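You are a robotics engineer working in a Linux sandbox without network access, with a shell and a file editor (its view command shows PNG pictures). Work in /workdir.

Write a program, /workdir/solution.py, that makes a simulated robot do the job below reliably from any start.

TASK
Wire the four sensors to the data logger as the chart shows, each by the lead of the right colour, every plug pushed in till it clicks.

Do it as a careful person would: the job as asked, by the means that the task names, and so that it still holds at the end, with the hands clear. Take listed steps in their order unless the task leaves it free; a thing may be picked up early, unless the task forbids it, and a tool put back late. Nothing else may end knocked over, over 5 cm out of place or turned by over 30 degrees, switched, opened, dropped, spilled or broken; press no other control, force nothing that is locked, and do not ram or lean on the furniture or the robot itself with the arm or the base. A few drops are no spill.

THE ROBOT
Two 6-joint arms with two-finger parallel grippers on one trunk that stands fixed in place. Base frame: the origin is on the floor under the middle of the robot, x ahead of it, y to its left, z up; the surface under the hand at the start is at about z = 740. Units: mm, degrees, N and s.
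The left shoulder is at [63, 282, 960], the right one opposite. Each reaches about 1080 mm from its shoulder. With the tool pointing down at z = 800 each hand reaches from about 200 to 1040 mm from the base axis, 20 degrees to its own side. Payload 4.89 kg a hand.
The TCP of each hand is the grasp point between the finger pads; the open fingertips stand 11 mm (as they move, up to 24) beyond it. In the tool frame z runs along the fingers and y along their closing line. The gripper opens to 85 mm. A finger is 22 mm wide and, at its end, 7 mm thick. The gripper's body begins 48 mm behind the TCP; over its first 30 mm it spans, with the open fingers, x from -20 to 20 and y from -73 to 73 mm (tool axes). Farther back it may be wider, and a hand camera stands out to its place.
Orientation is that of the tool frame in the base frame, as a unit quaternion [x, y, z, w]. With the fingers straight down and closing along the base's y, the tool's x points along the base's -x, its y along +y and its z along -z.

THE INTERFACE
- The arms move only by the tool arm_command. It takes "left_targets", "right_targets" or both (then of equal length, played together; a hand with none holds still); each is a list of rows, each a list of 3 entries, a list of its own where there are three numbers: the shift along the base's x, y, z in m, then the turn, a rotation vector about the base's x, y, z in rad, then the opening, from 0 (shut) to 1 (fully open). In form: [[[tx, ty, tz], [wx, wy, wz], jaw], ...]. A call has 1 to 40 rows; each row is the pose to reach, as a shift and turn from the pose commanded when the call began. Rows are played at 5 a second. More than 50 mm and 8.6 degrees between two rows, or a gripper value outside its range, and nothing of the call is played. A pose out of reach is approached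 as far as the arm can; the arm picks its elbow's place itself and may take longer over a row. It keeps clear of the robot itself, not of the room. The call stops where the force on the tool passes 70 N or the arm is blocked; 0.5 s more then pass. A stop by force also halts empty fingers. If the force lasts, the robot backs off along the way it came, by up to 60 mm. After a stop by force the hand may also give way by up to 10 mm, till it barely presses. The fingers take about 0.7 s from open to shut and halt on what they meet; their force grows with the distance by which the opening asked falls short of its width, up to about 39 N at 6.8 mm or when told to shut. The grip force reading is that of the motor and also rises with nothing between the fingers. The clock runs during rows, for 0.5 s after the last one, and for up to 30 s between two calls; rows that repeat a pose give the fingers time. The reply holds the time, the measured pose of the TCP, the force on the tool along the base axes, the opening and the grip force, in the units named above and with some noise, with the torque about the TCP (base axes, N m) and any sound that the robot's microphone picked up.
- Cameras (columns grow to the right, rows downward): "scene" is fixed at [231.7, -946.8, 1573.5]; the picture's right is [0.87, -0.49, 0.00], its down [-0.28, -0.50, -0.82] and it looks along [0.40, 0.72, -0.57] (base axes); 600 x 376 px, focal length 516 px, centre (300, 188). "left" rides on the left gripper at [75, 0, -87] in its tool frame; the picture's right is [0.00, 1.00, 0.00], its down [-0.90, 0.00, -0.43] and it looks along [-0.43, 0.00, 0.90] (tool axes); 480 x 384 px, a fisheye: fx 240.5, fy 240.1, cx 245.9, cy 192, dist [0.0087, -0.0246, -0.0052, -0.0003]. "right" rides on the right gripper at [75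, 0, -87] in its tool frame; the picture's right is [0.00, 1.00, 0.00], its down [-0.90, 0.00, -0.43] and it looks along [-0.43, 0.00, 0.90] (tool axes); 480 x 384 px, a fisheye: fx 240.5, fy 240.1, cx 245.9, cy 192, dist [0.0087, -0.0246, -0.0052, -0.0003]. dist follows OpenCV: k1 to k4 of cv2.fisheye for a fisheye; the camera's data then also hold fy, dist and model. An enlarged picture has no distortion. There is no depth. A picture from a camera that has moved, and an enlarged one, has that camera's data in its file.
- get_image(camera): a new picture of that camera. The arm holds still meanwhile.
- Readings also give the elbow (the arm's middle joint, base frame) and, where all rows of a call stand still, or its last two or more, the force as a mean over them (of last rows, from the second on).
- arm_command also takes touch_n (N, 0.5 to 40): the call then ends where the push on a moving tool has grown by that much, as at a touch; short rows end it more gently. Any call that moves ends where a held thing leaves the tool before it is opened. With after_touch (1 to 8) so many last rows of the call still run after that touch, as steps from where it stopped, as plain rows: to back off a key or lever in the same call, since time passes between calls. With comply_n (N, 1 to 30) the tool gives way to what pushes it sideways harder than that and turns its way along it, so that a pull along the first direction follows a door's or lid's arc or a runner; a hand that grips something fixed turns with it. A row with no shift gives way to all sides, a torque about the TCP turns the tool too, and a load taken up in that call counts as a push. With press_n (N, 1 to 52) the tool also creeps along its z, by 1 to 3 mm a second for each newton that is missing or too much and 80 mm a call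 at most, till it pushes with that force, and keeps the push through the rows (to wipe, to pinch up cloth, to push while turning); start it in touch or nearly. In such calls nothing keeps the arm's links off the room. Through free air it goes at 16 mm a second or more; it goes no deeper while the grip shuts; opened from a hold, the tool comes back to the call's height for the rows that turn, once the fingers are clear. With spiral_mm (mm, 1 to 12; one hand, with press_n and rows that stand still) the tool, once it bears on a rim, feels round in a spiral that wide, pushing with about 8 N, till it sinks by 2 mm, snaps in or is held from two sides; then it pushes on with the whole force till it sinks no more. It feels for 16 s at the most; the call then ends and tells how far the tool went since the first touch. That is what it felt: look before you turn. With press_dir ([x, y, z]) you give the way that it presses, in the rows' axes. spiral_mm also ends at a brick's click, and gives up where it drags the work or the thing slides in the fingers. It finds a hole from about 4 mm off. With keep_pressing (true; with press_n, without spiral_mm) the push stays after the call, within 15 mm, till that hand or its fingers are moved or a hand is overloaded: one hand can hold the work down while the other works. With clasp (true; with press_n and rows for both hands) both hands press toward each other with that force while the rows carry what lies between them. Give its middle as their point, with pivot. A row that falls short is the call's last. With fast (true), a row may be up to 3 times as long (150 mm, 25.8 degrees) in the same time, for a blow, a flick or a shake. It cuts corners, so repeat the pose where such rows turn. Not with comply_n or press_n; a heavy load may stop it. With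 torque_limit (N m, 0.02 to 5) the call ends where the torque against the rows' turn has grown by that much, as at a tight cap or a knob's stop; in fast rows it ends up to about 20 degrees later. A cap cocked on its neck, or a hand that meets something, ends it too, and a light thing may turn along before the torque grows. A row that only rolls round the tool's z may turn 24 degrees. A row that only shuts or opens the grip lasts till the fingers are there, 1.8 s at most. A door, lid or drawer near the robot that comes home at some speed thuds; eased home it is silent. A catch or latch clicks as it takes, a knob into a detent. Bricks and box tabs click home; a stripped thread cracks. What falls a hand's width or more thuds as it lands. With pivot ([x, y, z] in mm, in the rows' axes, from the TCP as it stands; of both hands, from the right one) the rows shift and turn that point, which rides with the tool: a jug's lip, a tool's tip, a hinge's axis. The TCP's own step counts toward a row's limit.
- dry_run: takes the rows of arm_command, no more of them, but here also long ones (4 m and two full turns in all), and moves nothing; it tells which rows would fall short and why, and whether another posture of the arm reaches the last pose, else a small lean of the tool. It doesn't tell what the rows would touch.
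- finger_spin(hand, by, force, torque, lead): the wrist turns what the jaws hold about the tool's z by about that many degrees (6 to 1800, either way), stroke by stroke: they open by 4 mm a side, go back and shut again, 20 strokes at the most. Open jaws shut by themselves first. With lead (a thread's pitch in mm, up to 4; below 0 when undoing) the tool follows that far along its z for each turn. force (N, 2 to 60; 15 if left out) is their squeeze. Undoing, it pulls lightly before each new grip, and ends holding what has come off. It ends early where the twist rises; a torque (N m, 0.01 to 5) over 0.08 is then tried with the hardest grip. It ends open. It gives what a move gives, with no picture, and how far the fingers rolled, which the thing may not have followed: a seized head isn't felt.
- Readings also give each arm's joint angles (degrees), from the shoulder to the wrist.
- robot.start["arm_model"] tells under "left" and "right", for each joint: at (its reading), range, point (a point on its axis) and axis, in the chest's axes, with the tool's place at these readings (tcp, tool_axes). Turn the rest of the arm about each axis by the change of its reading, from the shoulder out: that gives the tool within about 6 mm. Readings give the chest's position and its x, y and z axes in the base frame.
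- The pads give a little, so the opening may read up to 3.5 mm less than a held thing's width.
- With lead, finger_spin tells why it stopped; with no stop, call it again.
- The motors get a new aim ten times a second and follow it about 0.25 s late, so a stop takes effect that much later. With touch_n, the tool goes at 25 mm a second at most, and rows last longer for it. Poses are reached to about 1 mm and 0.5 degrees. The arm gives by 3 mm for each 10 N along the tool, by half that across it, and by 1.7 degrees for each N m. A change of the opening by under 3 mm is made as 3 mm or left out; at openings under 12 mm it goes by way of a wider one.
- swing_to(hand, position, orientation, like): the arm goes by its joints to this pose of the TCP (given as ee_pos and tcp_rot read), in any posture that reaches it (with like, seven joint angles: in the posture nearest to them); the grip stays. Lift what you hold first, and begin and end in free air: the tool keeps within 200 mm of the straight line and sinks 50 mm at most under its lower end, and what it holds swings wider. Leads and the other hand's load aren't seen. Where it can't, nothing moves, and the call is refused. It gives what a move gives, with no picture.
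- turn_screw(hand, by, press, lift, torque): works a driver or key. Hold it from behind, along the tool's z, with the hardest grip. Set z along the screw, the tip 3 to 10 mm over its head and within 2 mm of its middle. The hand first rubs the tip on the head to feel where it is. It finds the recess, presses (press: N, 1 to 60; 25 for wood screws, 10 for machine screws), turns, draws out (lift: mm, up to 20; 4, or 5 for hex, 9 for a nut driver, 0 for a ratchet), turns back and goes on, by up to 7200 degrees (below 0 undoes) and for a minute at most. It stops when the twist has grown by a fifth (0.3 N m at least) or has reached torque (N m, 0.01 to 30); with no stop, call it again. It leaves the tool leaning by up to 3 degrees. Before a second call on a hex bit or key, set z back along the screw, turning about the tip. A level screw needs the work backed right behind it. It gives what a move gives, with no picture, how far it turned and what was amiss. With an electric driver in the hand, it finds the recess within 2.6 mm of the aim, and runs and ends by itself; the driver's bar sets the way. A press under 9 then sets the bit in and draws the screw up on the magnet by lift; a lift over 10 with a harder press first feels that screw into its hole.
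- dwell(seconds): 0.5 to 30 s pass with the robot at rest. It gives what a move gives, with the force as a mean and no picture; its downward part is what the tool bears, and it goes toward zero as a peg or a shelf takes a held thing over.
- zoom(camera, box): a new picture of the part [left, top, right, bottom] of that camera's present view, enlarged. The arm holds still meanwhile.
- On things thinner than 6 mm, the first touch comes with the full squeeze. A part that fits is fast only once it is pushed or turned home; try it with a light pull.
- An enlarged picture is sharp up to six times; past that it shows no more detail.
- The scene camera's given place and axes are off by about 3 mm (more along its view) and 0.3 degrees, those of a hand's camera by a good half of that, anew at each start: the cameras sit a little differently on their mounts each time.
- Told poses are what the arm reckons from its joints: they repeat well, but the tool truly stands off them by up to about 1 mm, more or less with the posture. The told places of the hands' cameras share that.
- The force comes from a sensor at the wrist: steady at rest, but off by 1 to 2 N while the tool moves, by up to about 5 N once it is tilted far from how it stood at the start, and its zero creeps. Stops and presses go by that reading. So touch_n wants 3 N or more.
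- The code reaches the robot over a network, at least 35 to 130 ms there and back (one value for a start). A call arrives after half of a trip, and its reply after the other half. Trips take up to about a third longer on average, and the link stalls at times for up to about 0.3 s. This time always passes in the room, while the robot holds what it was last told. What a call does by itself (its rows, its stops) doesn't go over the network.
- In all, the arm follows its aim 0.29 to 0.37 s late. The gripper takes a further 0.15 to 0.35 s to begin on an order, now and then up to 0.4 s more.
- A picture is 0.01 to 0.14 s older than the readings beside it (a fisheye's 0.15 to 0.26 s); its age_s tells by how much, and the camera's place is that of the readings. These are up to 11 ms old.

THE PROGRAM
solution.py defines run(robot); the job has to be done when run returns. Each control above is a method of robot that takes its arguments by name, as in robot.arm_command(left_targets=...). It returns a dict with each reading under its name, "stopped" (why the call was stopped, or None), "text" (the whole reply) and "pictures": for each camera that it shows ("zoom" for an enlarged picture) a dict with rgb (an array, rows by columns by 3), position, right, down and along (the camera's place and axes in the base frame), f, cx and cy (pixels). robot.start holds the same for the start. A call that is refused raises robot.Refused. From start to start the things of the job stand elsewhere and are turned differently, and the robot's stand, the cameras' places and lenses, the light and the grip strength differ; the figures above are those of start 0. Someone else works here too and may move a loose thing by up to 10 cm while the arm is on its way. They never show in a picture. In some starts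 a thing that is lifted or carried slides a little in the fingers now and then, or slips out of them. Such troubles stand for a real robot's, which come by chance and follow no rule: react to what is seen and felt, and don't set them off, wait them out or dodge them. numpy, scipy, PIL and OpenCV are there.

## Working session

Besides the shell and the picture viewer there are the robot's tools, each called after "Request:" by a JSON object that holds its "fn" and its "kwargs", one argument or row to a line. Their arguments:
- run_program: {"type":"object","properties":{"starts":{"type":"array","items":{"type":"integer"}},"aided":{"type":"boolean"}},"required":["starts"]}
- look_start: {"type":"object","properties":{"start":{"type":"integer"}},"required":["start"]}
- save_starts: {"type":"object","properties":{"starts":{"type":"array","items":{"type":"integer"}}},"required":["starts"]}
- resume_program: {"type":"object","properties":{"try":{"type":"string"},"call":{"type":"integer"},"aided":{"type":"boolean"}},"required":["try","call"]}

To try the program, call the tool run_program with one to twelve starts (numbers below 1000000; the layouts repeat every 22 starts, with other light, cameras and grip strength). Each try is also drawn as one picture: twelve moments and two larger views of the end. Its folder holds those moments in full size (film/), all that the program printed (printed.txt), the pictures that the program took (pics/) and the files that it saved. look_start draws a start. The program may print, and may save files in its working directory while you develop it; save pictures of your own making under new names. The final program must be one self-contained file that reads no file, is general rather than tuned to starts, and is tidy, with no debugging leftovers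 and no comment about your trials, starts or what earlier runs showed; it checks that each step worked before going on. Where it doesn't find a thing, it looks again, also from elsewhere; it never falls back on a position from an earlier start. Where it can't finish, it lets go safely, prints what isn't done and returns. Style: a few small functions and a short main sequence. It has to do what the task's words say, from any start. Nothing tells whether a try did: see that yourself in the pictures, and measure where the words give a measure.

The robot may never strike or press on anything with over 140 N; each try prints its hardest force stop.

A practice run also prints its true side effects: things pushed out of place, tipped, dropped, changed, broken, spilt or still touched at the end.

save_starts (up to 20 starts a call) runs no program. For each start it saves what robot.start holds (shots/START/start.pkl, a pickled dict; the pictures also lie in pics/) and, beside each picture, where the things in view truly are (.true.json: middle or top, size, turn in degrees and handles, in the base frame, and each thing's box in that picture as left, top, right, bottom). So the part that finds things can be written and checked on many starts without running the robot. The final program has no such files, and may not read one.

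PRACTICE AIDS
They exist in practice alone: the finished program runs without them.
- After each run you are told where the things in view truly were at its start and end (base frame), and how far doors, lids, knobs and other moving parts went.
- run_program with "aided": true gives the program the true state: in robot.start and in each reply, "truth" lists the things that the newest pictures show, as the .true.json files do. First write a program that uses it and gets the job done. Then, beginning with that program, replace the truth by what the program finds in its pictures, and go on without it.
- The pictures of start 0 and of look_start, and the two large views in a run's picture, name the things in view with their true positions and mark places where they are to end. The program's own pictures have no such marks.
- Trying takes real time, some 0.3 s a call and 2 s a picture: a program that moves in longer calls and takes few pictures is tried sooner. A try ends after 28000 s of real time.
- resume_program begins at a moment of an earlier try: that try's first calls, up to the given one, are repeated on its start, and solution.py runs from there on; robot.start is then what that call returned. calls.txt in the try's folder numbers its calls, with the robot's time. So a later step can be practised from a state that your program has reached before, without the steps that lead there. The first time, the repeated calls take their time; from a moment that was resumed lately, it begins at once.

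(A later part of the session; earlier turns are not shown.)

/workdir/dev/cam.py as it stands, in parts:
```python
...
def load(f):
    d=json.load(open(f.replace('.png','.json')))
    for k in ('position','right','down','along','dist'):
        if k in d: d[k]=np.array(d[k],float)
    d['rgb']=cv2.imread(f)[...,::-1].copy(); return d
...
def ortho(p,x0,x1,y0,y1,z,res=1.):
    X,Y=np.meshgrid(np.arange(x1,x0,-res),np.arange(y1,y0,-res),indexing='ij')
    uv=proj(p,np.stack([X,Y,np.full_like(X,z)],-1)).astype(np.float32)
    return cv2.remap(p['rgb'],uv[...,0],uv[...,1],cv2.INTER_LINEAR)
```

```bash
cd /workdir && cat dev/p1_see.py
```

```text
"""Wires four sensors to a data logger as the wiring chart on the bench shows.

The hand cameras read the chart and the labels, and find the sockets and the plugs.
Each plug is picked off the bench, lined up with its socket by sight, pushed in till
it clicks and tried with a light pull. Lengths are in mm, in the base frame.
"""
from dataclasses import dataclass

import cv2
import numpy as np
from scipy import ndimage, optimize
from scipy.spatial.transform import Rotation

BENCH = 740.0
LYING = BENCH + 7.0      # height of a lying plug's axis
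SOCKET = BENCH + 40.0    # height of the sockets
X, Y, Z = np.eye(3)

SENSORS = ("GPS", "LEAN", "LAMBDA", "BEACON")
CHANNELS = ("1", "2", "3", "4")
# Hue in degrees, and chroma as a share of the bench's brightness.
COLOURS = {"red": (5, 0.65), "yellow": (50, 0.85), "green": (134, 0.38), "blue": (215, 0.6)}

# A plug's outline: (distance from its middle toward the pin, radius).
CORD = ((-39.0, 2.1), (-27.0, 2.1))
BOOT = ((-27.0, 2.8), (-16.0, 4.5))
BODY = ((-16.0, 4.8), (-14.1, 6.9), (5.2, 6.9), (6.2, 6.2))
AROUND = ((-39.0, 6.0), (-17.0, 10.0), (9.0, 10.0), (26.0, 5.0))
GRIP = -5.0              # where the fingers take a plug
COLLAR = 13.5            # this shoulder meets the box when the plug is home
TIP = 25.0

LEAN = 10.0              # degrees by which the fingers lean forward at work, for reach
TOUCH = BENCH + 25.2     # height of the TCP when the leaning fingertips meet the bench
HOVER = BENCH + 82.0     # height of the TCP at which the fingertips clear plugged leads


# ---------------------------------------------------------------- pictures

def project(pic, points):
    """Pixel (column, row) of base-frame points."""
    axes = np.array([pic["right"], pic["down"], pic["along"]])
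    x, y, z = np.moveaxis((np.asarray(points) - pic["position"]) @ axes.T, -1, 0)
    if pic.get("model") == "fisheye":
        r = np.hypot(x, y) + 1e-9
        t = np.minimum(np.arctan2(r, z), 1.4)
        scale = t * np.polyval([*pic["dist"][::-1], 1.0], t * t) / r
    else:
        scale = 1 / np.maximum(z, 1.0)
    return np.stack([pic["cx"] + pic["f"] * scale * x, pic["cy"] + pic.get("fy", pic["f"]) * scale * y], -1)


def sample(pic, layer, points):
    """Values of a layer of the picture at a 2-D array of points; nan outside the picture."""
    pixels = project(pic, points).astype(np.float32)
    return cv2.remap(layer, pixels, None, cv2.INTER_LINEAR, borderValue=np.nan)


def grid(origin, down, right, downs, rights):
    """A flat 2-D array of points."""
    return origin + np.multiply.outer(downs, down)[:, None] + np.multiply.outer(rights, right)[None]


def grey(pic):
    return pic["rgb"].astype(np.float32).mean(2) + 8


def colour_layers(pic):
    """For each lead colour its strength per pixel: about 1 on such a lead, 0 elsewhere."""
    rgb = cv2.GaussianBlur(pic["rgb"].astype(np.float32) + 1, (0, 0), 0.6)
    light = rgb.mean(2)
    lit = light > np.median(light)
    rgb /= np.median(rgb[lit] / light[lit, None], axis=0) * np.percentile(light, 85)
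    hue, saturation, value = cv2.split(cv2.cvtColor(rgb.astype(np.float32), cv2.COLOR_RGB2HSV))
    return {name: saturation * value / chroma * (np.abs((hue - centre + 180) % 360 - 180) < 22)
            for name, (centre, chroma) in COLOURS.items()}


def coverage(layer):
    return np.clip(layer * 2 - 0.4, 0, 1)


# ---------------------------------------------------------------- reading

def lettering(ink):
    """A patch of bright lettering, cut to the letters and brought to one size."""
    ink = (ink - np.median(ink)).clip(0).astype(np.float32)
    labels, _ = ndimage.label(ink >= 0.5 * np.percentile(ink, 98))
    areas = np.bincount(labels.ravel())
    x, y, w, h = cv2.boundingRect(((labels > 0) & (areas[labels] > 0.15 * areas[1:].max())).astype(np.uint8))
    return cv2.resize(ink[y:y + h, x:x + w], (72, 24), interpolation=cv2.INTER_AREA)


def word_likeness(patch, word):
    """The best correlation of a patch of bright lettering with the word, in plain or footed letters."""
    ink = np.pad(lettering(patch), ((2, 2), (5, 5)))
    best = 0.0
    for font in (cv2.FONT_HERSHEY_SIMPLEX, cv2.FONT_HERSHEY_COMPLEX):
        canvas = np.zeros((90, 60 * len(word) + 40), np.uint8)
        model = lettering(cv2.putText(canvas, word, (20, 65), font, 2, 255, 6, cv2.LINE_AA))
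        for width in range(66, 79, 2):
            best = max(best, cv2.matchTemplate(ink, cv2.resize(model, (width, 24)), cv2.TM_CCOEFF_NORMED).max())
    return best


def read_words(patches, words):
    """Which of the words each patch shows, each word once, and the weakest likeness."""
    likeness = np.array([[word_likeness(patch, word) for word in words] for patch in patches])
    rows, cols = optimize.linear_sum_assignment(likeness, maximize=True)
    #DEV likeness_log.append(likeness)
    return [words[k] for k in cols], likeness[rows, cols].min()


def chart_bar(layer):
    """The two ends of the longest thin, roughly level bar of one colour, or None."""
    labels, count = ndimage.label(layer > 0.4)
    bars = []
    for k in np.nonzero(np.bincount(labels.ravel())[1:] > 120)[0] + 1:
        pixels = np.argwhere(labels == k)[:, ::-1].astype(float)
        middle = pixels.mean(0)
        _, spread, (way, _) = np.linalg.svd(pixels - middle, full_matrices=False)
        if spread[0] > 12 * spread[1] and abs(way[0]) > 0.7:
            way = way * np.sign(way[0])
            along = (pixels - middle) @ way
            bars.append([middle + along.max() * way, middle + along.min() * way])
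    return max(bars, key=lambda bar: np.linalg.norm(bar[0] - bar[1]), default=None)


def read_chart(pic):
    """{colour: (sensor, channel)} from a hand's picture, in which the chart is upside down."""
    bars = {colour: chart_bar(layer) for colour, layer in colour_layers(pic).items()}
    if any(bar is None for bar in bars.values()):
        return None
    order = sorted(bars, key=lambda colour: -np.mean(bars[colour], axis=0)[1])
    ends = np.array([bars[colour] for colour in order]).reshape(-1, 2)
    flat = np.array([(u, v) for v in range(4) for u in (0.0, 1.0)])
    to_picture, _ = cv2.findHomography(flat, ends)
    if to_picture is None or np.abs(cv2.perspectiveTransform(flat[None], to_picture)[0] - ends).max() > 4:
        return None

    def cell(row, left, right):
        us, vs = np.meshgrid(np.arange(left, right, 0.004), row + np.arange(-0.52, 0.2, 0.016))
        pixels = cv2.perspectiveTransform(np.dstack([us, vs]), to_picture).astype(np.float32)
        return cv2.remap(grey(pic), pixels, None, cv2.INTER_LINEAR, borderValue=np.nan)

    names = [-cell(row, -0.54, -0.02) for row in range(4)]
    digits = [cell(row, 1.04, 1.25) for row in range(4)]
    if any(np.isnan(patch).any() for patch in names + digits):
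        return None
    #DEV patch_log.extend(names + digits)
    (sensors, a), (channels, b) = read_words(names, SENSORS), read_words(digits, CHANNELS)
    return dict(zip(order, zip(sensors, channels))) if min(a, b) > 0.35 else None


# ---------------------------------------------------------------- sockets

def ring_score(pic, shade, centres):
    """How much each place of a 2-D array looks like a socket: a bright ring round a dark hole."""
    turns = np.linspace(0, 2 * np.pi, 12, endpoint=False)

    def circle(radius):
        return np.array([sample(pic, shade, centres + radius * (np.cos(t) * Y + np.sin(t) * Z)) for t in turns])

    ring, inside, outside = circle(7.2), circle(4.9), circle(10.2)
    hole = sample(pic, shade, centres)
    rim = np.sort(ring - np.maximum(inside, outside), axis=0)[1:7].mean(0)
    depth = np.minimum(ring, inside + 0.5).min(0) - hole
    even = outside.std(0) + inside.std(0)
    return np.nan_to_num(np.minimum(rim, 0.3) * 2 + np.minimum(depth, 0.6) - even, nan=-1)


def find_rings(pic):
    """The sockets in one picture: (score, place) each."""
    shade = np.log(cv2.GaussianBlur(grey(pic), (0, 0), 0.6))
    places = grid(pic["position"] * [1, 1, 0] + SOCKET * Z, X, Y, np.arange(120, 460, 2.0), np.arange(-350, 350, 1.25))
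    lit = np.isfinite(sample(pic, shade, places))
    places = places[lit.any(1)][:, lit.any(0)]
    score = ring_score(pic, shade, places)
    peaks = (score == ndimage.maximum_filter(score, 15)) & (score > 0.1)
    rings = []
    for place in places[peaks]:
        near = grid(place, X, Y, np.arange(-3, 3.1, 0.25), np.arange(-1.5, 1.6, 0.25))
        fine = ndimage.gaussian_filter(ring_score(pic, shade, near), 1.5)
        rings.append((fine.max(), near.reshape(-1, 3)[fine.argmax()]))
    return rings


def label_patch(pic, place):
    """The box's face above a socket, where its name or number stands, by the picture's brightness."""
    face = grid(place, -Z, -Y, np.arange(-25.5, -12, 0.25), np.arange(-27.5, 27.5, 0.25))
    return sample(pic, grey(pic) / np.percentile(grey(pic), 60), face)


def find_sockets(pics):
    """{sensor or channel: place of its socket}, or None unless all eight are seen and read."""
    rings = [(score, place, label_patch(pic, place)) for pic in pics for score, place in find_rings(pic) if score > 0.3]
    rings = sorted((ring for ring in rings if np.isfinite(ring[2]).all()), key=lambda ring: -ring[0])
    front = np.median([place[0] for _, place, _ in rings[:8]]) if rings else 0
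    row = []
    for _, place, patch in rings:
        if abs(place[0] - front) < 14 and all(abs(place[1] - other[1]) > 20 for other, _ in row):
            row.append((place, patch))
    if len(row) < 8:
        return None
    row = sorted(row[:8], key=lambda socket: np.median(socket[1]))
    digits = [ndimage.white_tophat(patch[:, 70:150], (1, 40)) for _, patch in row[:4]]
    names = [ndimage.black_tophat(patch, (1, 40)) for _, patch in row[4:]]
    #DEV patch_log.extend(names + digits)
    (channels, a), (sensors, b) = read_words(digits, CHANNELS), read_words(names, SENSORS)
    return dict(zip(channels + sensors, (place for place, _ in row))) if min(a, b) > 0.35 else None


# ---------------------------------------------------------------- plugs

@dataclass
class Plug:
    colour: str
    place: np.ndarray    # its middle
    yaw: float           # where the pin points, in rad
    pitch: float = 0.0
    score: float = 0.0

    @property
    def axis(self):
        return heading(self.yaw) * np.cos(self.pitch) + Z * np.sin(self.pitch)

    def at(self, distance):
        return self.place + distance * self.axis


def heading(yaw):
    return np.array([np.cos(yaw), np.sin(yaw), 0.0])


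def outline(pic, plug, part):
    """Pixels on the rings that bound a part of the plug."""
    side = heading(plug.yaw + np.pi / 2)
    turns = np.linspace(0, 2 * np.pi, 24, endpoint=False)
    circle = np.outer(np.cos(turns), side) + np.outer(np.sin(turns), np.cross(plug.axis, side))
    return project(pic, np.concatenate([plug.at(s) + radius * circle for s, radius in part]))


class PlugView:
    """The window of a picture round one plug, to compare with drawings of the plug."""

    def __init__(self, pic, layers, plug):
        self.pic = pic
        reach = project(pic, [plug.place + 48 * heading(yaw) for yaw in np.arange(8) * np.pi / 4])
        self.low, size = reach.min(0), np.ptp(reach, axis=0)
        self.scale = np.clip(size.max(), 220, 400) / size.max()
        shift = np.column_stack([np.eye(2), -self.low]) * self.scale

        def window(layer):
            return cv2.warpAffine(layer, shift, (size * self.scale).astype(int) + 1, borderValue=np.nan)

        light = window(grey(pic))
        others = sum(layer for colour, layer in layers.items() if colour != plug.colour)
        self.open = (window(others) < 0.25).astype(np.float32)
        self.seen = np.nan_to_num(coverage(window(layers[plug.colour])))
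        self.dark = np.nan_to_num(np.clip(2.4 - 3 * light / np.percentile(np.nan_to_num(light, nan=1), 85), 0, 1)) * (1 - self.seen)

    def draw(self, plug, parts):
        canvas = np.zeros(self.seen.shape, np.float32)
        for part, value in sorted(parts, key=lambda p: -np.linalg.norm(plug.at(p[0][0][0]) - self.pic["position"])):
            corners = np.round((outline(self.pic, plug, part) - self.low) * self.scale * 16).astype(np.int32)
            cv2.fillConvexPoly(canvas, cv2.convexHull(corners), value, shift=4)
        return canvas

    def misfit(self, plug, weight):
        model = cv2.GaussianBlur(self.draw(plug, ((CORD, 1), (BOOT, 0), (BODY, 1))), (0, 0), 1.2)
        return (model - self.seen)[weight]

    def weight(self, plug):
        return self.draw(plug, [(AROUND, 1)]) * self.open > 0

    def score(self, plug):
        """Near 1 where cord, boot and body are seen as drawn, with none of the colour beside them."""
        parts = self.draw(plug, ((AROUND, 1),)) + self.draw(plug, ((CORD, 1), (BOOT, 2), (BODY, 3)))

        def share(layer, part):
            return np.where(self.open, layer, 0.35)[parts == part].sum() / ((parts == part).sum() + 1)

        spill = self.seen[parts == 1].sum() / ((parts == 4).sum() + 1)
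        return 0.25 * share(self.seen, 2) + 0.25 * share(self.dark, 3) + 0.5 * share(self.seen, 4) - spill

    def fit(self, plug, freedoms):
        """The plug moved to match the picture; freedoms are among "x", "y", "z", "yaw" and "pitch"."""
        def moved(steps):
            d = dict.fromkeys(("x", "y", "z", "yaw", "pitch"), 0.0) | dict(zip(freedoms, steps))
            return Plug(plug.colour, plug.place + [d["x"], d["y"], d["z"]], plug.yaw + d["yaw"] / 20, plug.pitch + d["pitch"] / 20)

        steps = np.zeros(len(freedoms))
        for probe in (1.5, 1.5, 1.0, 1.0, 0.5, 0.5, 0.3, 0.3):
            weight = self.weight(moved(steps))
            slopes = np.array([self.misfit(moved(steps + d), weight) - self.misfit(moved(steps - d), weight)
                               for d in probe * np.eye(len(steps))]).T / (2 * probe)
            normal = slopes.T @ slopes + 0.1 * np.eye(len(steps))
            steps -= np.linalg.solve(normal, slopes.T @ self.misfit(moved(steps), weight)).clip(-3, 3)
        best = moved(steps)
        best.score = self.score(best)
        return best


def find_plugs(pic, area, colours=COLOURS):
    """The plugs that lie in an area of the bench, given as ranges of x and y; the likeliest first."""
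    layers = colour_layers(pic)
    places = grid(LYING * Z, X, Y, np.arange(*area[0]), np.arange(*area[1]))
    plugs = []
    for colour in colours:
        top_view = np.nan_to_num(sample(pic, coverage(layers[colour]), places))
        bulk = cv2.GaussianBlur(top_view, (0, 0), 5)
        peaks = np.nonzero((bulk == ndimage.maximum_filter(bulk, 21)) & (bulk > 0.45))
        for place in places[peaks][np.argsort(-bulk[peaks])[:8]]:
            guesses = [Plug(colour, place + 5 * heading(yaw), yaw) for yaw in np.radians(np.arange(-180, 180, 10))]
            view = PlugView(pic, layers, guesses[0])
            guess = max(guesses, key=view.score)
            if view.score(guess) > 0.25:
                plugs.append(view.fit(guess, ("x", "y", "yaw")))
    return sorted(plugs, key=lambda plug: -plug.score)
```

```bash
cd /workdir && cat dev/base.py && cat dev/e3.py && cat dev/t1.py && ls dev runs && cat dev/e2.py 2>/dev/null
```

```text
import numpy as np, cv2, pickle
from scipy.spatial.transform import Rotation as Rot

def tool(yaw=0., pitch=0.):
    """fingers down; yaw about z (deg); pitch>0 leans the fingers forward"""
    return Rot.from_euler('z', yaw, degrees=True) * Rot.from_euler('y', -pitch, degrees=True) * Rot.from_quat([0,1,0,0])

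class Arm:
    def __init__(s, robot, side):
        s.r, s.side = robot, side
        s.read(robot.start); s.p, s.R = s.mp.copy(), s.mR; s.jaw = min(1., robot.start[side+'_opening']/85)
    def read(s, rep):
        s.mp = np.array(rep[s.side+'_ee_pos'], float); s.mR = Rot.from_quat(rep[s.side+'_tcp_rot'])
        s.F = np.array(rep[s.side+'_force']); s.open = rep[s.side+'_opening']; s.rep = rep
    def go(s, p=None, R=None, jaw=None, step=40., hold=0, **kw):
        p = s.p if p is None else np.array(p, float); R = s.R if R is None else R
        jaw = s.jaw if jaw is None else jaw
        d = p - s.p; w = (R * s.R.inv()).as_rotvec()
        n = int(max(1, np.ceil(np.linalg.norm(d)/step), np.ceil(np.degrees(np.linalg.norm(w))/8)))
        rows = [[(d*k/n/1000).tolist(), (w*k/n).tolist(), jaw] for k in range(1, n+1)]
        rows += [rows[-1]]*hold
        rep = s.r.arm_command(**{s.side+'_targets': rows}, **kw)
        s.read(rep); s.jaw = jaw
        if rep['stopped']: s.p, s.R = s.mp.copy(), s.mR
        else: s.p, s.R = p, R
        return rep
    def show(s, tag=''):
        print(tag, 't', s.rep['t'], 'cmd', s.p.round(1), 'meas', s.mp, 'dR', np.degrees((s.mR*s.R.inv()).as_rotvec()).round(2), 'F', s.F, 'open', s.open, 'stop', s.rep['stopped'])

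def both(robot, arms, poses):
    n=1; D=[]
    for a,(p,R) in zip(arms,poses):
        d=np.array(p,float)-a.p; w=(R*a.R.inv()).as_rotvec(); D.append((d,w))
        n=int(max(n,np.ceil(np.linalg.norm(d)/45),np.ceil(np.degrees(np.linalg.norm(w))/8.4)))
    kw={a.side+'_targets':[[(d*k/n/1000).tolist(),(w*k/n).tolist(),a.jaw] for k in list(range(1,n+1))+[n]] for a,(d,w) in zip(arms,D)}
    rep=robot.arm_command(**kw)
    for a,(p,R) in zip(arms,poses):
        a.read(rep); a.p=np.array(p,float); a.R=R
    return rep
def run(robot):
    A=[Arm(robot,'left'),Arm(robot,'right')]
    both(robot,A,[([780,s*170,1140],tool(0,28)) for s in (1,-1)])
    robot.zoom(camera='left',box=[60,50,280,250]); robot.zoom(camera='right',box=[212,50,432,250])
    both(robot,A,[([690,s*190,900],tool(0,48)) for s in (1,-1)])
    for h in ('left','right'):
        robot.zoom(camera=h,box=[65,110,265,200]); robot.zoom(camera=h,box=[227,110,427,200])
    both(robot,A,[([680,s*190,950],tool(0,5)) for s in (1,-1)])
    robot.get_image(camera='left'); robot.get_image(camera='right')
import sys,glob,time; sys.path.insert(0,'/workdir/dev')
from cam import load
exec(open('/workdir/dev/p1_see.py').read().replace('#DEV ',''))
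np.set_printoptions(precision=2,suppress=True,linewidth=200)
import itertools
def margin(L):
    s=sorted(sum(L[i,p[i]] for i in range(4)) for p in itertools.permutations(range(4))); return s[-1]-s[-2]
def tile(P,cols,w=140,h=56):
    T=[cv2.resize(cv2.normalize(np.nan_to_num(p,nan=np.nanmedian(p)),None,0,255,cv2.NORM_MINMAX).astype(np.uint8),(w,h)) for p in P]
    while len(T)%cols:T.append(T[0]*0)
    return np.vstack([np.hstack(T[i:i+cols]) for i in range(0,len(T),cols)])
patch_log=[];likeness_log=[]
if __name__=='__main__':
  for d in sorted(glob.glob('/workdir/runs/007_*')):
    Z_=sorted(glob.glob(d+'/pics/*zoom.png'))
    for f in Z_[:2]:
        likeness_log.clear(); r=read_chart(load(f))
        print(d[-2:],r and ' '.join(c[0]+s[:3]+n for c,(s,n) in r.items()),[(round(margin(L),2),round(float(L.max(1).min()),2)) for L in likeness_log])
  cv2.imwrite('/workdir/v/a.png',tile(patch_log,8))
  LP=[]
  for d in sorted(glob.glob('/workdir/runs/007_*')):
    Z_=sorted(glob.glob(d+'/pics/*zoom.png'))
    t=time.time();s=''
    for f in Z_[2:]:
        p=load(f); R=sorted(find_rings(p),key=lambda r:-r[1][1])
        s+=' | '+' '.join(f'({q[0]:.0f},{q[1]:.0f}:{sc:.2f})' for sc,q in R)
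        LP+=[label_patch(p,q,29) for sc,q in R]
    print(d[-2:],round(time.time()-t,1),s)
  cv2.imwrite('/workdir/v/b.png',tile(LP,12))
  a=cv2.imread('/workdir/v/a.png');b=cv2.imread('/workdir/v/b.png'); a=np.pad(a,((0,0),(0,b.shape[1]-a.shape[1]),(0,0)))
  cv2.imwrite('/workdir/v/a.png',np.vstack([a[:400],b]))
def overlay(pic,plug,size=240,half=40):
    layers=colour_layers(pic); v=PlugView(pic,layers,plug); h,w=v.seen.shape
    crop=cv2.warpAffine(pic['rgb'],np.column_stack([np.eye(2),-v.low])*v.scale,(w,h)); s=size/max(h,w)
    out=[]
    for im in (crop,np.dstack([v.seen,v.dark,1-v.open])*255):
        im=cv2.resize(im.astype(np.uint8),None,fx=s,fy=s,interpolation=cv2.INTER_LINEAR)
        for part in (CORD,BOOT,BODY):
            c=(((outline(pic,plug,part)-v.low)*v.scale+.5)*s-.5).round().astype(np.int32); cv2.polylines(im,[cv2.convexHull(c)],True,(255,0,255),1)
        t=np.zeros((size,size,3),np.uint8); t[:im.shape[0],:im.shape[1]]=im[:size,:size]; out.append(t)
    cv2.putText(out[0],f'{plug.score:.2f}',(2,12),0,.45,(255,255,255),1)
    return np.hstack(out)[...,::-1]
def sheet(T,cols):
    T=list(T)
    while len(T)%cols:T.append(T[0]*0)
    cv2.imwrite('/workdir/v/a.png',np.vstack([np.hstack(T[i:i+cols]) for i in range(0,len(T),cols)]))
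dev:
base.py
cam.py
e1.py
e2.py
e3.py
mont.py
p1_see.py
t1.py
t2.py
t3.py

runs:
002_start1
004_start0
005_start0
006_start12
006_start15
006_start20
007_start22
007_start23
007_start24
007_start25
007_start26
007_start27
007_start28
007_start29
007_start30
007_start31
007_start32
def run(robot):
    a = Arm(robot, 'right')
    yaw=-20; u=np.array([np.cos(np.radians(yaw)),np.sin(np.radians(yaw)),0])
    g=np.array([767,-154,0])-3*u
    a.go(g+[0,0,800], tool(yaw,0), jaw=30/85); a.show()
    robot.get_image(camera='right')
    a.go(g+[0,0,772]); a.show()
    robot.zoom(camera='right', box=[186,180,306,300])
    a.go(g+[0,0,755], step=2, touch_n=4); a.show(); print(a.rep['text'])
    a.go(hold=2); a.show()
    a.go(a.p+[0,0,2],hold=2); a.show()
    a.go(jaw=0, hold=2); a.show(); print(a.rep['text'])
    zg=a.p[2]
    robot.zoom(camera='right', box=[186,180,306,300])
    a.go(a.p+[0,0,32]); a.show()
    robot.get_image(camera='right')
    robot.zoom(camera='right', box=[186,180,306,300])
    a.go([830,-181.6,zg+32.5],tool(0,0),hold=2); a.show()
    robot.get_image(camera='right')
    robot.zoom(camera='right', box=[186,200,306,320])
    a.go([847,-181.6,zg+32.5],hold=2); a.show()
    robot.zoom(camera='right', box=[206,220,286,300])
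    for k in range(20):
        a.go(a.p+[1.5,0,0],hold=2); a.show(); 
        print([l for l in a.rep['text'].split('\n') if not l.startswith(('left','right','chest','t:'))], a.rep['right_ft_torque'])
        if k%4==3: robot.zoom(camera='right', box=[206,220,286,300])
        if a.F[0]<-35 or a.F[0]>35: break
    robot.zoom(camera='right', box=[206,220,286,300])
    a.go(a.p+[-3,0,0],hold=2); a.show()
    a.go(jaw=28/85,hold=2); a.show()
    robot.zoom(camera='right', box=[186,200,306,320])
    a.go(a.p+[-20,0,50]); a.show()
    robot.zoom(camera='right', box=[186,160,306,280])
```

```bash
cd /workdir && cat dev/t2.py dev/t3.py dev/cam.py dev/mont.py && cat runs/005_start0/printed.txt | cut -c1-250 && ls runs/005_start0 runs/005_start0/pics
```

```text
from t1 import *
import json
for d in sorted(glob.glob('/workdir/runs/007_*')):
    Z_=sorted(glob.glob(d+'/pics/*zoom.png')); likeness_log.clear()
    r=find_sockets([load(f) for f in Z_[2:]])
    print(d[-2:],r and [k for k,v in sorted(r.items(),key=lambda kv:-kv[1][1])],[(round(float(margin(L)),2),round(float(L.max(1).min()),2)) for L in likeness_log])
E=[]
for d in sorted(glob.glob('/workdir/runs/007_*')):
    n=int(d[-2:])%22; T={}
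    for f in glob.glob(f'/workdir/shots/{n}/pics/*.true.json'):
        for t in json.load(open(f))['things']:
            if 'plug' in t['name']: T[tuple(t['centre'])]=t
    s='';t0=time.time()
    for h in('left','right'):
        p=load(sorted(glob.glob(d+f'/pics/*{h}.png'))[-1]); y=p['position'][1]
        for q in find_plugs(p,((450,870),(y-300,y+300))):
            c=min(T,key=lambda c:np.linalg.norm(c-q.place)); e=q.place-c
            ey=(np.degrees(q.yaw)-T[c]['yaw']-90+180)%360-180
            if np.linalg.norm(e)<10: E.append([e[0],e[1],ey,q.score]); s+=f' {q.colour[0]}{q.score:.2f}'+('' if abs(ey)<10 else f'YAW{ey:.0f}')
            elif q.score>.2: s+=f' F({q.colour[0]}{q.place[0]:.0f},{q.place[1]:.0f}:{q.score:.2f})'
        s+=' |'
    print(n,round(time.time()-t0,1),s)
print(np.percentile(E,[0,10,50,90,100],axis=0))
from t1 import *
import json
E=[];F=[]
for n in range(24):
    for h in('left','right'):
        T={tuple(t['centre']):t for t in json.load(open(f'/workdir/shots/{n}/pics/000_{h}.true.json'))['things'] if 'plug' in t['name']}
        p=load(f'/workdir/shots/{n}/pics/000_{h}.png'); y=p['position'][1]
        for q in find_plugs(p,((450,870),(y-250,y+250))):
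            c=min(T,key=lambda c:np.linalg.norm(c-q.place)); e=q.place-c
            ey=(np.degrees(q.yaw)-T[c]['yaw']-90+180)%360-180
            if np.linalg.norm(e)<12: E.append([e[0],e[1],ey,q.score])
            else: F.append(q.score)
print(len(E),np.percentile(E,[0,3,10,50,90,97,100],axis=0),np.sort(F)[-5:])
import json,cv2,numpy as np
def load(f):
    d=json.load(open(f.replace('.png','.json')))
    for k in ('position','right','down','along','dist'):
        if k in d: d[k]=np.array(d[k],float)
    d['rgb']=cv2.imread(f)[...,::-1].copy(); return d
def ray(p,u,v):
    x=(u-p['cx'])/p['f']; y=(v-p['cy'])/p.get('fy',p['f'])
    if p.get('model')=='fisheye':
        td=np.hypot(x,y); t=td; k=p['dist']
        for _ in range(10): t=td/(1+k[0]*t**2+k[1]*t**4+k[2]*t**6+k[3]*t**8)
        s=np.tan(t)/td; x*=s;y*=s
    r=p['right']*x+p['down']*y+p['along']; return r/np.linalg.norm(r)
def tri(obs):
    A=np.zeros((3,3));b=np.zeros(3)
    for p,u,v in obs:
        r=ray(p,u,v);M=np.eye(3)-np.outer(r,r);A+=M;b+=M@p['position']
    return np.linalg.solve(A,b)
def onz(p,u,v,z):
    r=ray(p,u,v); return p['position']+r*(z-p['position'][2])/r[2]
def onx(p,u,v,x):
    r=ray(p,u,v); return p['position']+r*(x-p['position'][0])/r[0]
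def proj(p,P):
    Q=(np.asarray(P,float)-p['position'])@np.array([p['right'],p['down'],p['along']]).T
    if p.get('model')=='fisheye':
        r=np.hypot(Q[...,0],Q[...,1])+1e-9; t=np.arctan2(r,Q[...,2]); k=p['dist']
        s=t*(1+k[0]*t**2+k[1]*t**4+k[2]*t**6+k[3]*t**8)/r
    else: s=1/Q[...,2]
    return np.stack([p['cx']+p['f']*s*Q[...,0],p['cy']+p.get('fy',p['f'])*s*Q[...,1]],-1)
def ortho(p,x0,x1,y0,y1,z,res=1.):
    X,Y=np.meshgrid(np.arange(x1,x0,-res),np.arange(y1,y0,-res),indexing='ij')
    uv=proj(p,np.stack([X,Y,np.full_like(X,z)],-1)).astype(np.float32)
    return cv2.remap(p['rgb'],uv[...,0],uv[...,1],cv2.INTER_LINEAR)
import sys,cv2,numpy as np
def mont(files,out,cols=4,size=480,label=True):
    T=[]
    for f in files:
        im=cv2.imread(f) if isinstance(f,str) else f
        s=size/max(im.shape[:2]); im=cv2.resize(im,None,fx=s,fy=s,interpolation=cv2.INTER_AREA if s<1 else cv2.INTER_CUBIC)
        t=np.zeros((size,size,3),np.uint8); t[:im.shape[0],:im.shape[1]]=im[:size,:size]
        if isinstance(f,str) and label: cv2.putText(t,'/'.join(f.split('/')[-3::2]),(3,14),0,.45,(255,0,255),1)
        T.append(t)
    while len(T)%cols: T.append(np.zeros_like(T[0]))
    cv2.imwrite(out,np.vstack([np.hstack(T[i:i+cols]) for i in range(0,len(T),cols)]))
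if __name__=='__main__':
    mont(sys.argv[3:],'/workdir/v/a.png',int(sys.argv[1]),int(sys.argv[2]))
 t 2.5 cmd [ 764.2 -153.   800. ] meas [ 763.4 -152.8  799.7] dR [-0.11  0.02  0.3 ] F [-0.1  0.2 -0.2] open 30.4 stop None
 t 3.4 cmd [ 764.2 -153.   772. ] meas [ 763.9 -153.   772.4] dR [ 0.11 -0.02  0.19] F [0.6 0.2 0.5] open 30.4 stop None
 t 5.5 cmd [ 764.1 -152.9  763.7] meas [ 764.1 -152.9  763.7] dR [0. 0. 0.] F [0.3 0.3 1.3] open 30.4 stop stopped in row 7 (right hand): the force on the tool changed by as much as was asked; the commanded pose now lies on the row's line, as far alo
t: 5.5
left_ee_pos: [550.8, 296.6, 1070.3]
left_tcp_rot: [0.0, 1.0, 0.0, -0.001]
left_force: [0.5, -0.6, 0.2]
left_ft_torque: [0.09, 0.08, 0.02]
left_opening: 85.2
left_gripper_force: 0.0
left_joint angles: [-1.2, 0.5, 0.0, 100.2, 100.5, 90.0, -1.2]
left_elbow: [64.0, 413.0, 1384.8]
right_ee_pos: [764.1, -152.9, 763.7]
right_tcp_rot: [0.172, 0.985, 0.0, 0.0]
right_force: [0.3, 0.3, 1.3]
right_ft_torque: [-0.03, 0.07, 0.01]
right_opening: 30.4
right_gripper_force: 0.0
right_joint angles: [10.5, 49.6, 0.0, 76.4, 125.9, 90.0, 30.3]
right_elbow: [377.2, -354.1, 1236.0]
right joints allow a turn about the tool's z of: [140.0, -200.0]
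chest position: [-0.1, -0.1, 960.0]
chest axes: [[1.0, 0.0, 0.0], [0.0, 1.0, 0.0], [0.0, 0.0, 1.0]]
stopped in row 7 (right hand): the force on the tool changed by as much as was asked; the commanded pose now lies on the row's line, as far along as the tool got
 t 6.7 cmd [ 764.1 -152.9  763.7] meas [ 764.2 -152.9  763.7] dR [ 0.11 -0.02  0.  ] F [0.4 0.1 0.5] open 30.4 stop None
 t 8.0 cmd [ 764.1 -152.9  765.7] meas [ 764.1 -153.   765.7] dR [ 0.11 -0.02  0.  ] F [ 0.1 -0.4  0.2] open 30.4 stop None
 t 9.7 cmd [ 764.1 -152.9  765.7] meas [ 764.1 -153.   765.6] dR [ 0.11 -0.02  0.  ] F [ 0.2 -0.4  0.1] open 13.6 stop None
t: 9.7
left_ee_pos: [550.8, 296.6, 1070.2]
left_tcp_rot: [0.0, 1.0, 0.0, -0.001]
left_force: [0.7, -0.5, 0.0]
left_mean force: [0.52, -0.46, -0.01]
left_ft_torque: [0.08, 0.1, 0.01]
left_opening: 85.2
left_gripper_force: 0.0
left_joint angles: [-1.2, 0.5, 0.0, 100.2, 100.5, 90.0, -1.2]
left_elbow: [64.0, 413.0, 1384.8]
right_ee_pos: [764.1, -153.0, 765.6]
right_tcp_rot: [0.172, 0.985, 0.001, 0.0]
right_force: [0.2, -0.4, 0.1]
right_mean force: [0.13, -0.26, 0.12]
right_ft_torque: [0.06, 0.03, 0.01]
right_opening: 13.6
right_gripper_force: 38.7
right_joint angles: [10.5, 49.4, 0.0, 76.3, 125.8, 89.9, 30.3]
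right_elbow: [376.2, -354.1, 1237.1]
right joints allow a turn about the tool's z of: [140.0, -200.0]
chest position: [-0.1, -0.1, 960.0]
chest axes: [[1.0, 0.0, 0.0], [0.0, 1.0, 0.0], [0.0, 0.0, 1.0]]
 t 10.7 cmd [ 764.1 -152.9  797.7] meas [ 763.9 -153.2  797. ] dR [0. 0. 0.] F [ 1.1 -0.2 -0.6] open 13.6 stop None
 t 12.5 cmd [ 830.  -181.6  798.2] meas [ 829.8 -181.7  798. ] dR [-0.23 -0.11 -0.34] F [ 0.8 -0.2  0.4] open 13.6 stop None
 t 13.9 cmd [ 847.  -181.6  798.2] meas [ 846.8 -182.   797.8] dR [-0.23 -0.11 -0.46] F [ 0.6 -0.2 -0.2] open 13.6 stop None
 t 15.3 cmd [ 848.5 -181.6  798.2] meas [ 848.4 -181.5  797.9] dR [-0.23 -0.11 -0.46] F [-0.2  0.  -0.5] open 13.6 stop None
[] [0.01, -0.02, 0.0]
 t 16.6 cmd [ 850.  -181.6  798.2] meas [ 849.6 -181.1  797.8] dR [-0.23 -0.11 -0.46] F [ 0.2 -0.5 -0.3] open 13.6 stop None
[] [0.08, 0.04, -0.01]
 t 17.8 cmd [ 851.5 -181.6  798.2] meas [ 851.3 -181.7  797.8] dR [-0.23 -0.11 -0.46] F [ 0.  -0.2 -0.5] open 13.6 stop None
[] [0.01, 0.03, -0.01]
 t 19.1 cmd [ 853.  -181.6  798.2] meas [ 852.8 -181.2  798. ] dR [-0.23 -0.11 -0.46] F [-0.3  0.1 -0.3] open 13.6 stop None
[] [-0.02, -0.03, 0.0]
 t 20.5 cmd [ 854.5 -181.6  798.2] meas [ 854.8 -181.4  797.7] dR [-0.23 -0.11 -0.46] F [-0.3 -0.7 -0.9] open 13.6 stop None
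[] [0.11, -0.04, 0.0]
 t 21.8 cmd [ 856.  -181.6  798.2] meas [ 855.7 -181.9  798.1] dR [-0.23 -0.11 -0.46] F [ 0.2 -0.5 -0.6] open 13.6 stop None
[] [0.07, 0.06, 0.0]
 t 23.0 cmd [ 857.5 -181.6  798.2] meas [ 856.6 -180.7  798.6] dR [ 0.11  0.   -0.11] F [-2.7  2.7 -0.4] open 13.6 stop None
[] [0.08, 0.14, 0.08]
 t 24.3 cmd [ 859.  -181.6  798.2] meas [ 857.9 -180.6  798.7] dR [ 0.    0.   -0.11] F [-3.7  2.7  2.1] open 13.6 stop None
[] [0.06, 0.14, 0.07]
 t 25.7 cmd [ 860.5 -181.6  798.2] meas [ 858.7 -180.5  798.5] dR [ 0.    0.11 -0.11] F [-6.2  2.   2.7] open 13.6 stop None
[] [0.12, 0.15, 0.07]
 t 27.0 cmd [ 862.  -181.6  798.2] meas [ 860.1 -180.5  798.7] dR [ 0.    0.11 -0.11] F [-7.9  1.2  2.4] open 13.6 stop None
[] [0.05, 0.17, 0.05]
 t 28.2 cmd [ 863.5 -181.6  798.2] meas [ 860.7 -180.4  798.8] dR [ 0.    0.11 -0.11] F [-8.2  1.9  2.6] open 13.6 stop None
[] [0.05, 0.15, 0.06]
 t 29.5 cmd [ 865.  -181.6  798.2] meas [ 861.1 -180.3  798.8] dR [-0.11  0.34 -0.23] F [-11.9   1.1   2.8] open 13.6 stop None
[] [-0.02, 0.25, 0.02]
 t 30.9 cmd [ 866.5 -181.6  798.2] meas [ 864.3 -180.6  798.9] dR [ 0.    0.23 -0.11] F [-7.8  2.2  1.8] open 13.6 stop None
['heard: snap'] [0.03, 0.09, 0.05]
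 t 32.1 cmd [ 868.  -181.6  798.2] meas [ 865.5 -180.4  798.8] dR [ 0.    0.23 -0.11] F [-9.3  1.3  3.4] open 13.6 stop None
[] [0.02, 0.08, 0.04]
 t 33.4 cmd [ 869.5 -181.6  798.2] meas [ 865.6 -180.4  798.8] dR [-0.11  0.34 -0.11] F [-13.2   0.9   4.7] open 13.6 stop None
[] [0.0, 0.11, 0.03]
 t 34.7 cmd [ 871.  -181.6  798.2] meas [ 865.7 -180.4  798.9] dR [ 0.    0.46 -0.11] F [-16.    1.6   5.1] open 13.6 stop None
[] [-0.01, 0.14, 0.05]
 t 36.1 cmd [ 872.5 -181.6  798.2] meas [ 865.8 -180.4  799. ] dR [-0.11  0.92 -0.11] F [-24.1   0.9   6.3] open 13.6 stop None
[] [-0.03, 0.27, 0.02]
 t 37.4 cmd [ 874.  -181.6  798.2] meas [ 865.9 -180.3  799. ] dR [-0.11  1.15 -0.23] F [-28.7  -0.2   6.9] open 13.6 stop None
[] [-0.06, 0.31, 0.0]
 t 38.6 cmd [ 875.5 -181.6  798.2] meas [ 866.  -180.3  798.9] dR [-0.11  1.15 -0.11] F [-30.3   0.4   7.3] open 13.6 stop None
[] [-0.03, 0.36, 0.01]
 t 39.9 cmd [ 877.  -181.6  798.2] meas [ 866.1 -180.4  798.8] dR [-0.23  1.49 -0.23] F [-34.3  -0.7   7.2] open 13.6 stop None
[] [-0.04, 0.43, -0.01]
 t 41.3 cmd [ 874.  -181.6  798.2] meas [ 866.  -180.4  798.7] dR [-0.11  1.15 -0.23] F [-28.3  -0.4   6.5] open 13.6 stop None
 t 44.1 cmd [ 874.  -181.6  798.2] meas [ 865.9 -180.4  798.7] dR [-0.11  1.15 -0.23] F [-0.4  0.   0.1] open 27.6 stop None
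 t 45.2 cmd [ 854.  -181.6  848.2] meas [ 854.2 -181.9  847.6] dR [-0.23  0.   -0.23] F [ 0.8 -0.5 -0.7] open 27.6 stop None
runs/005_start0:
calls.txt
film
film.png
pics
printed.txt
solution.py

runs/005_start0/pics:
000_left.json
000_left.png
000_right.json
000_right.png
000_scene.json
000_scene.png
002_right.json
002_right.png
004_zoom.json
004_zoom.png
010_zoom.json
010_zoom.png
013_right.json
013_right.png
014_zoom.json
014_zoom.png
016_right.json
016_right.png
017_zoom.json
017_zoom.png
019_zoom.json
019_zoom.png
025_zoom.json
025_zoom.png
031_zoom.json
031_zoom.png
037_zoom.json
037_zoom.png
043_zoom.json
043_zoom.png
049_zoom.json
049_zoom.png
050_zoom.json
050_zoom.png
054_zoom.json
054_zoom.png
056_zoom.json
056_zoom.png
```

View /workdir/start0/pics/000_scene.png

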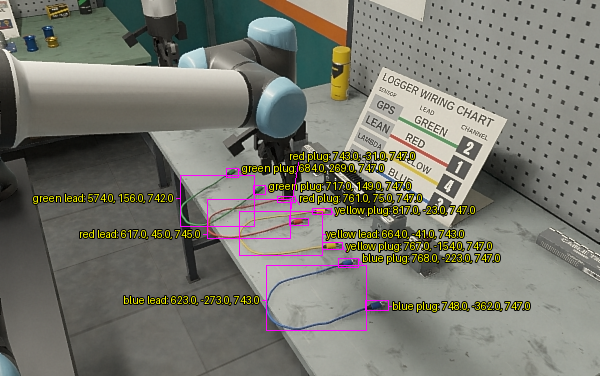

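```bash
cd /workdir && P=runs/005_start0/pics; python3 dev/mont.py 4 400 $P/002_right.png $P/004_zoom.png $P/010_zoom.png $P/016_right.png $P/017_zoom.png $P/019_zoom.png $P/050_zoom.png $P/056_zoom.png && cp v/a.png v/b.png && python3 - <<'E'
import sys,glob; sys.path.insert(0,'/workdir/dev')
from cam import *
T=[]
for d in sorted(glob.glob('/workdir/runs/007_*'))[:6]:
    ims=[]
    for h,(y0,y1) in (('left',(0,480)),('right',(-480,0))):
        p=load(sorted(glob.glob(d+f'/pics/*{h}.png'))[-1]); ims.append(ortho(p,440,920,y0,y1,747,1.2))
    T.append(np.hstack(ims)[...,::-1])
cv2.imwrite('/workdir/v/a.png',np.vstack([np.hstack(T[i:i+2]) for i in range(0,6,2)]))
E
```

```text
(no output)
```

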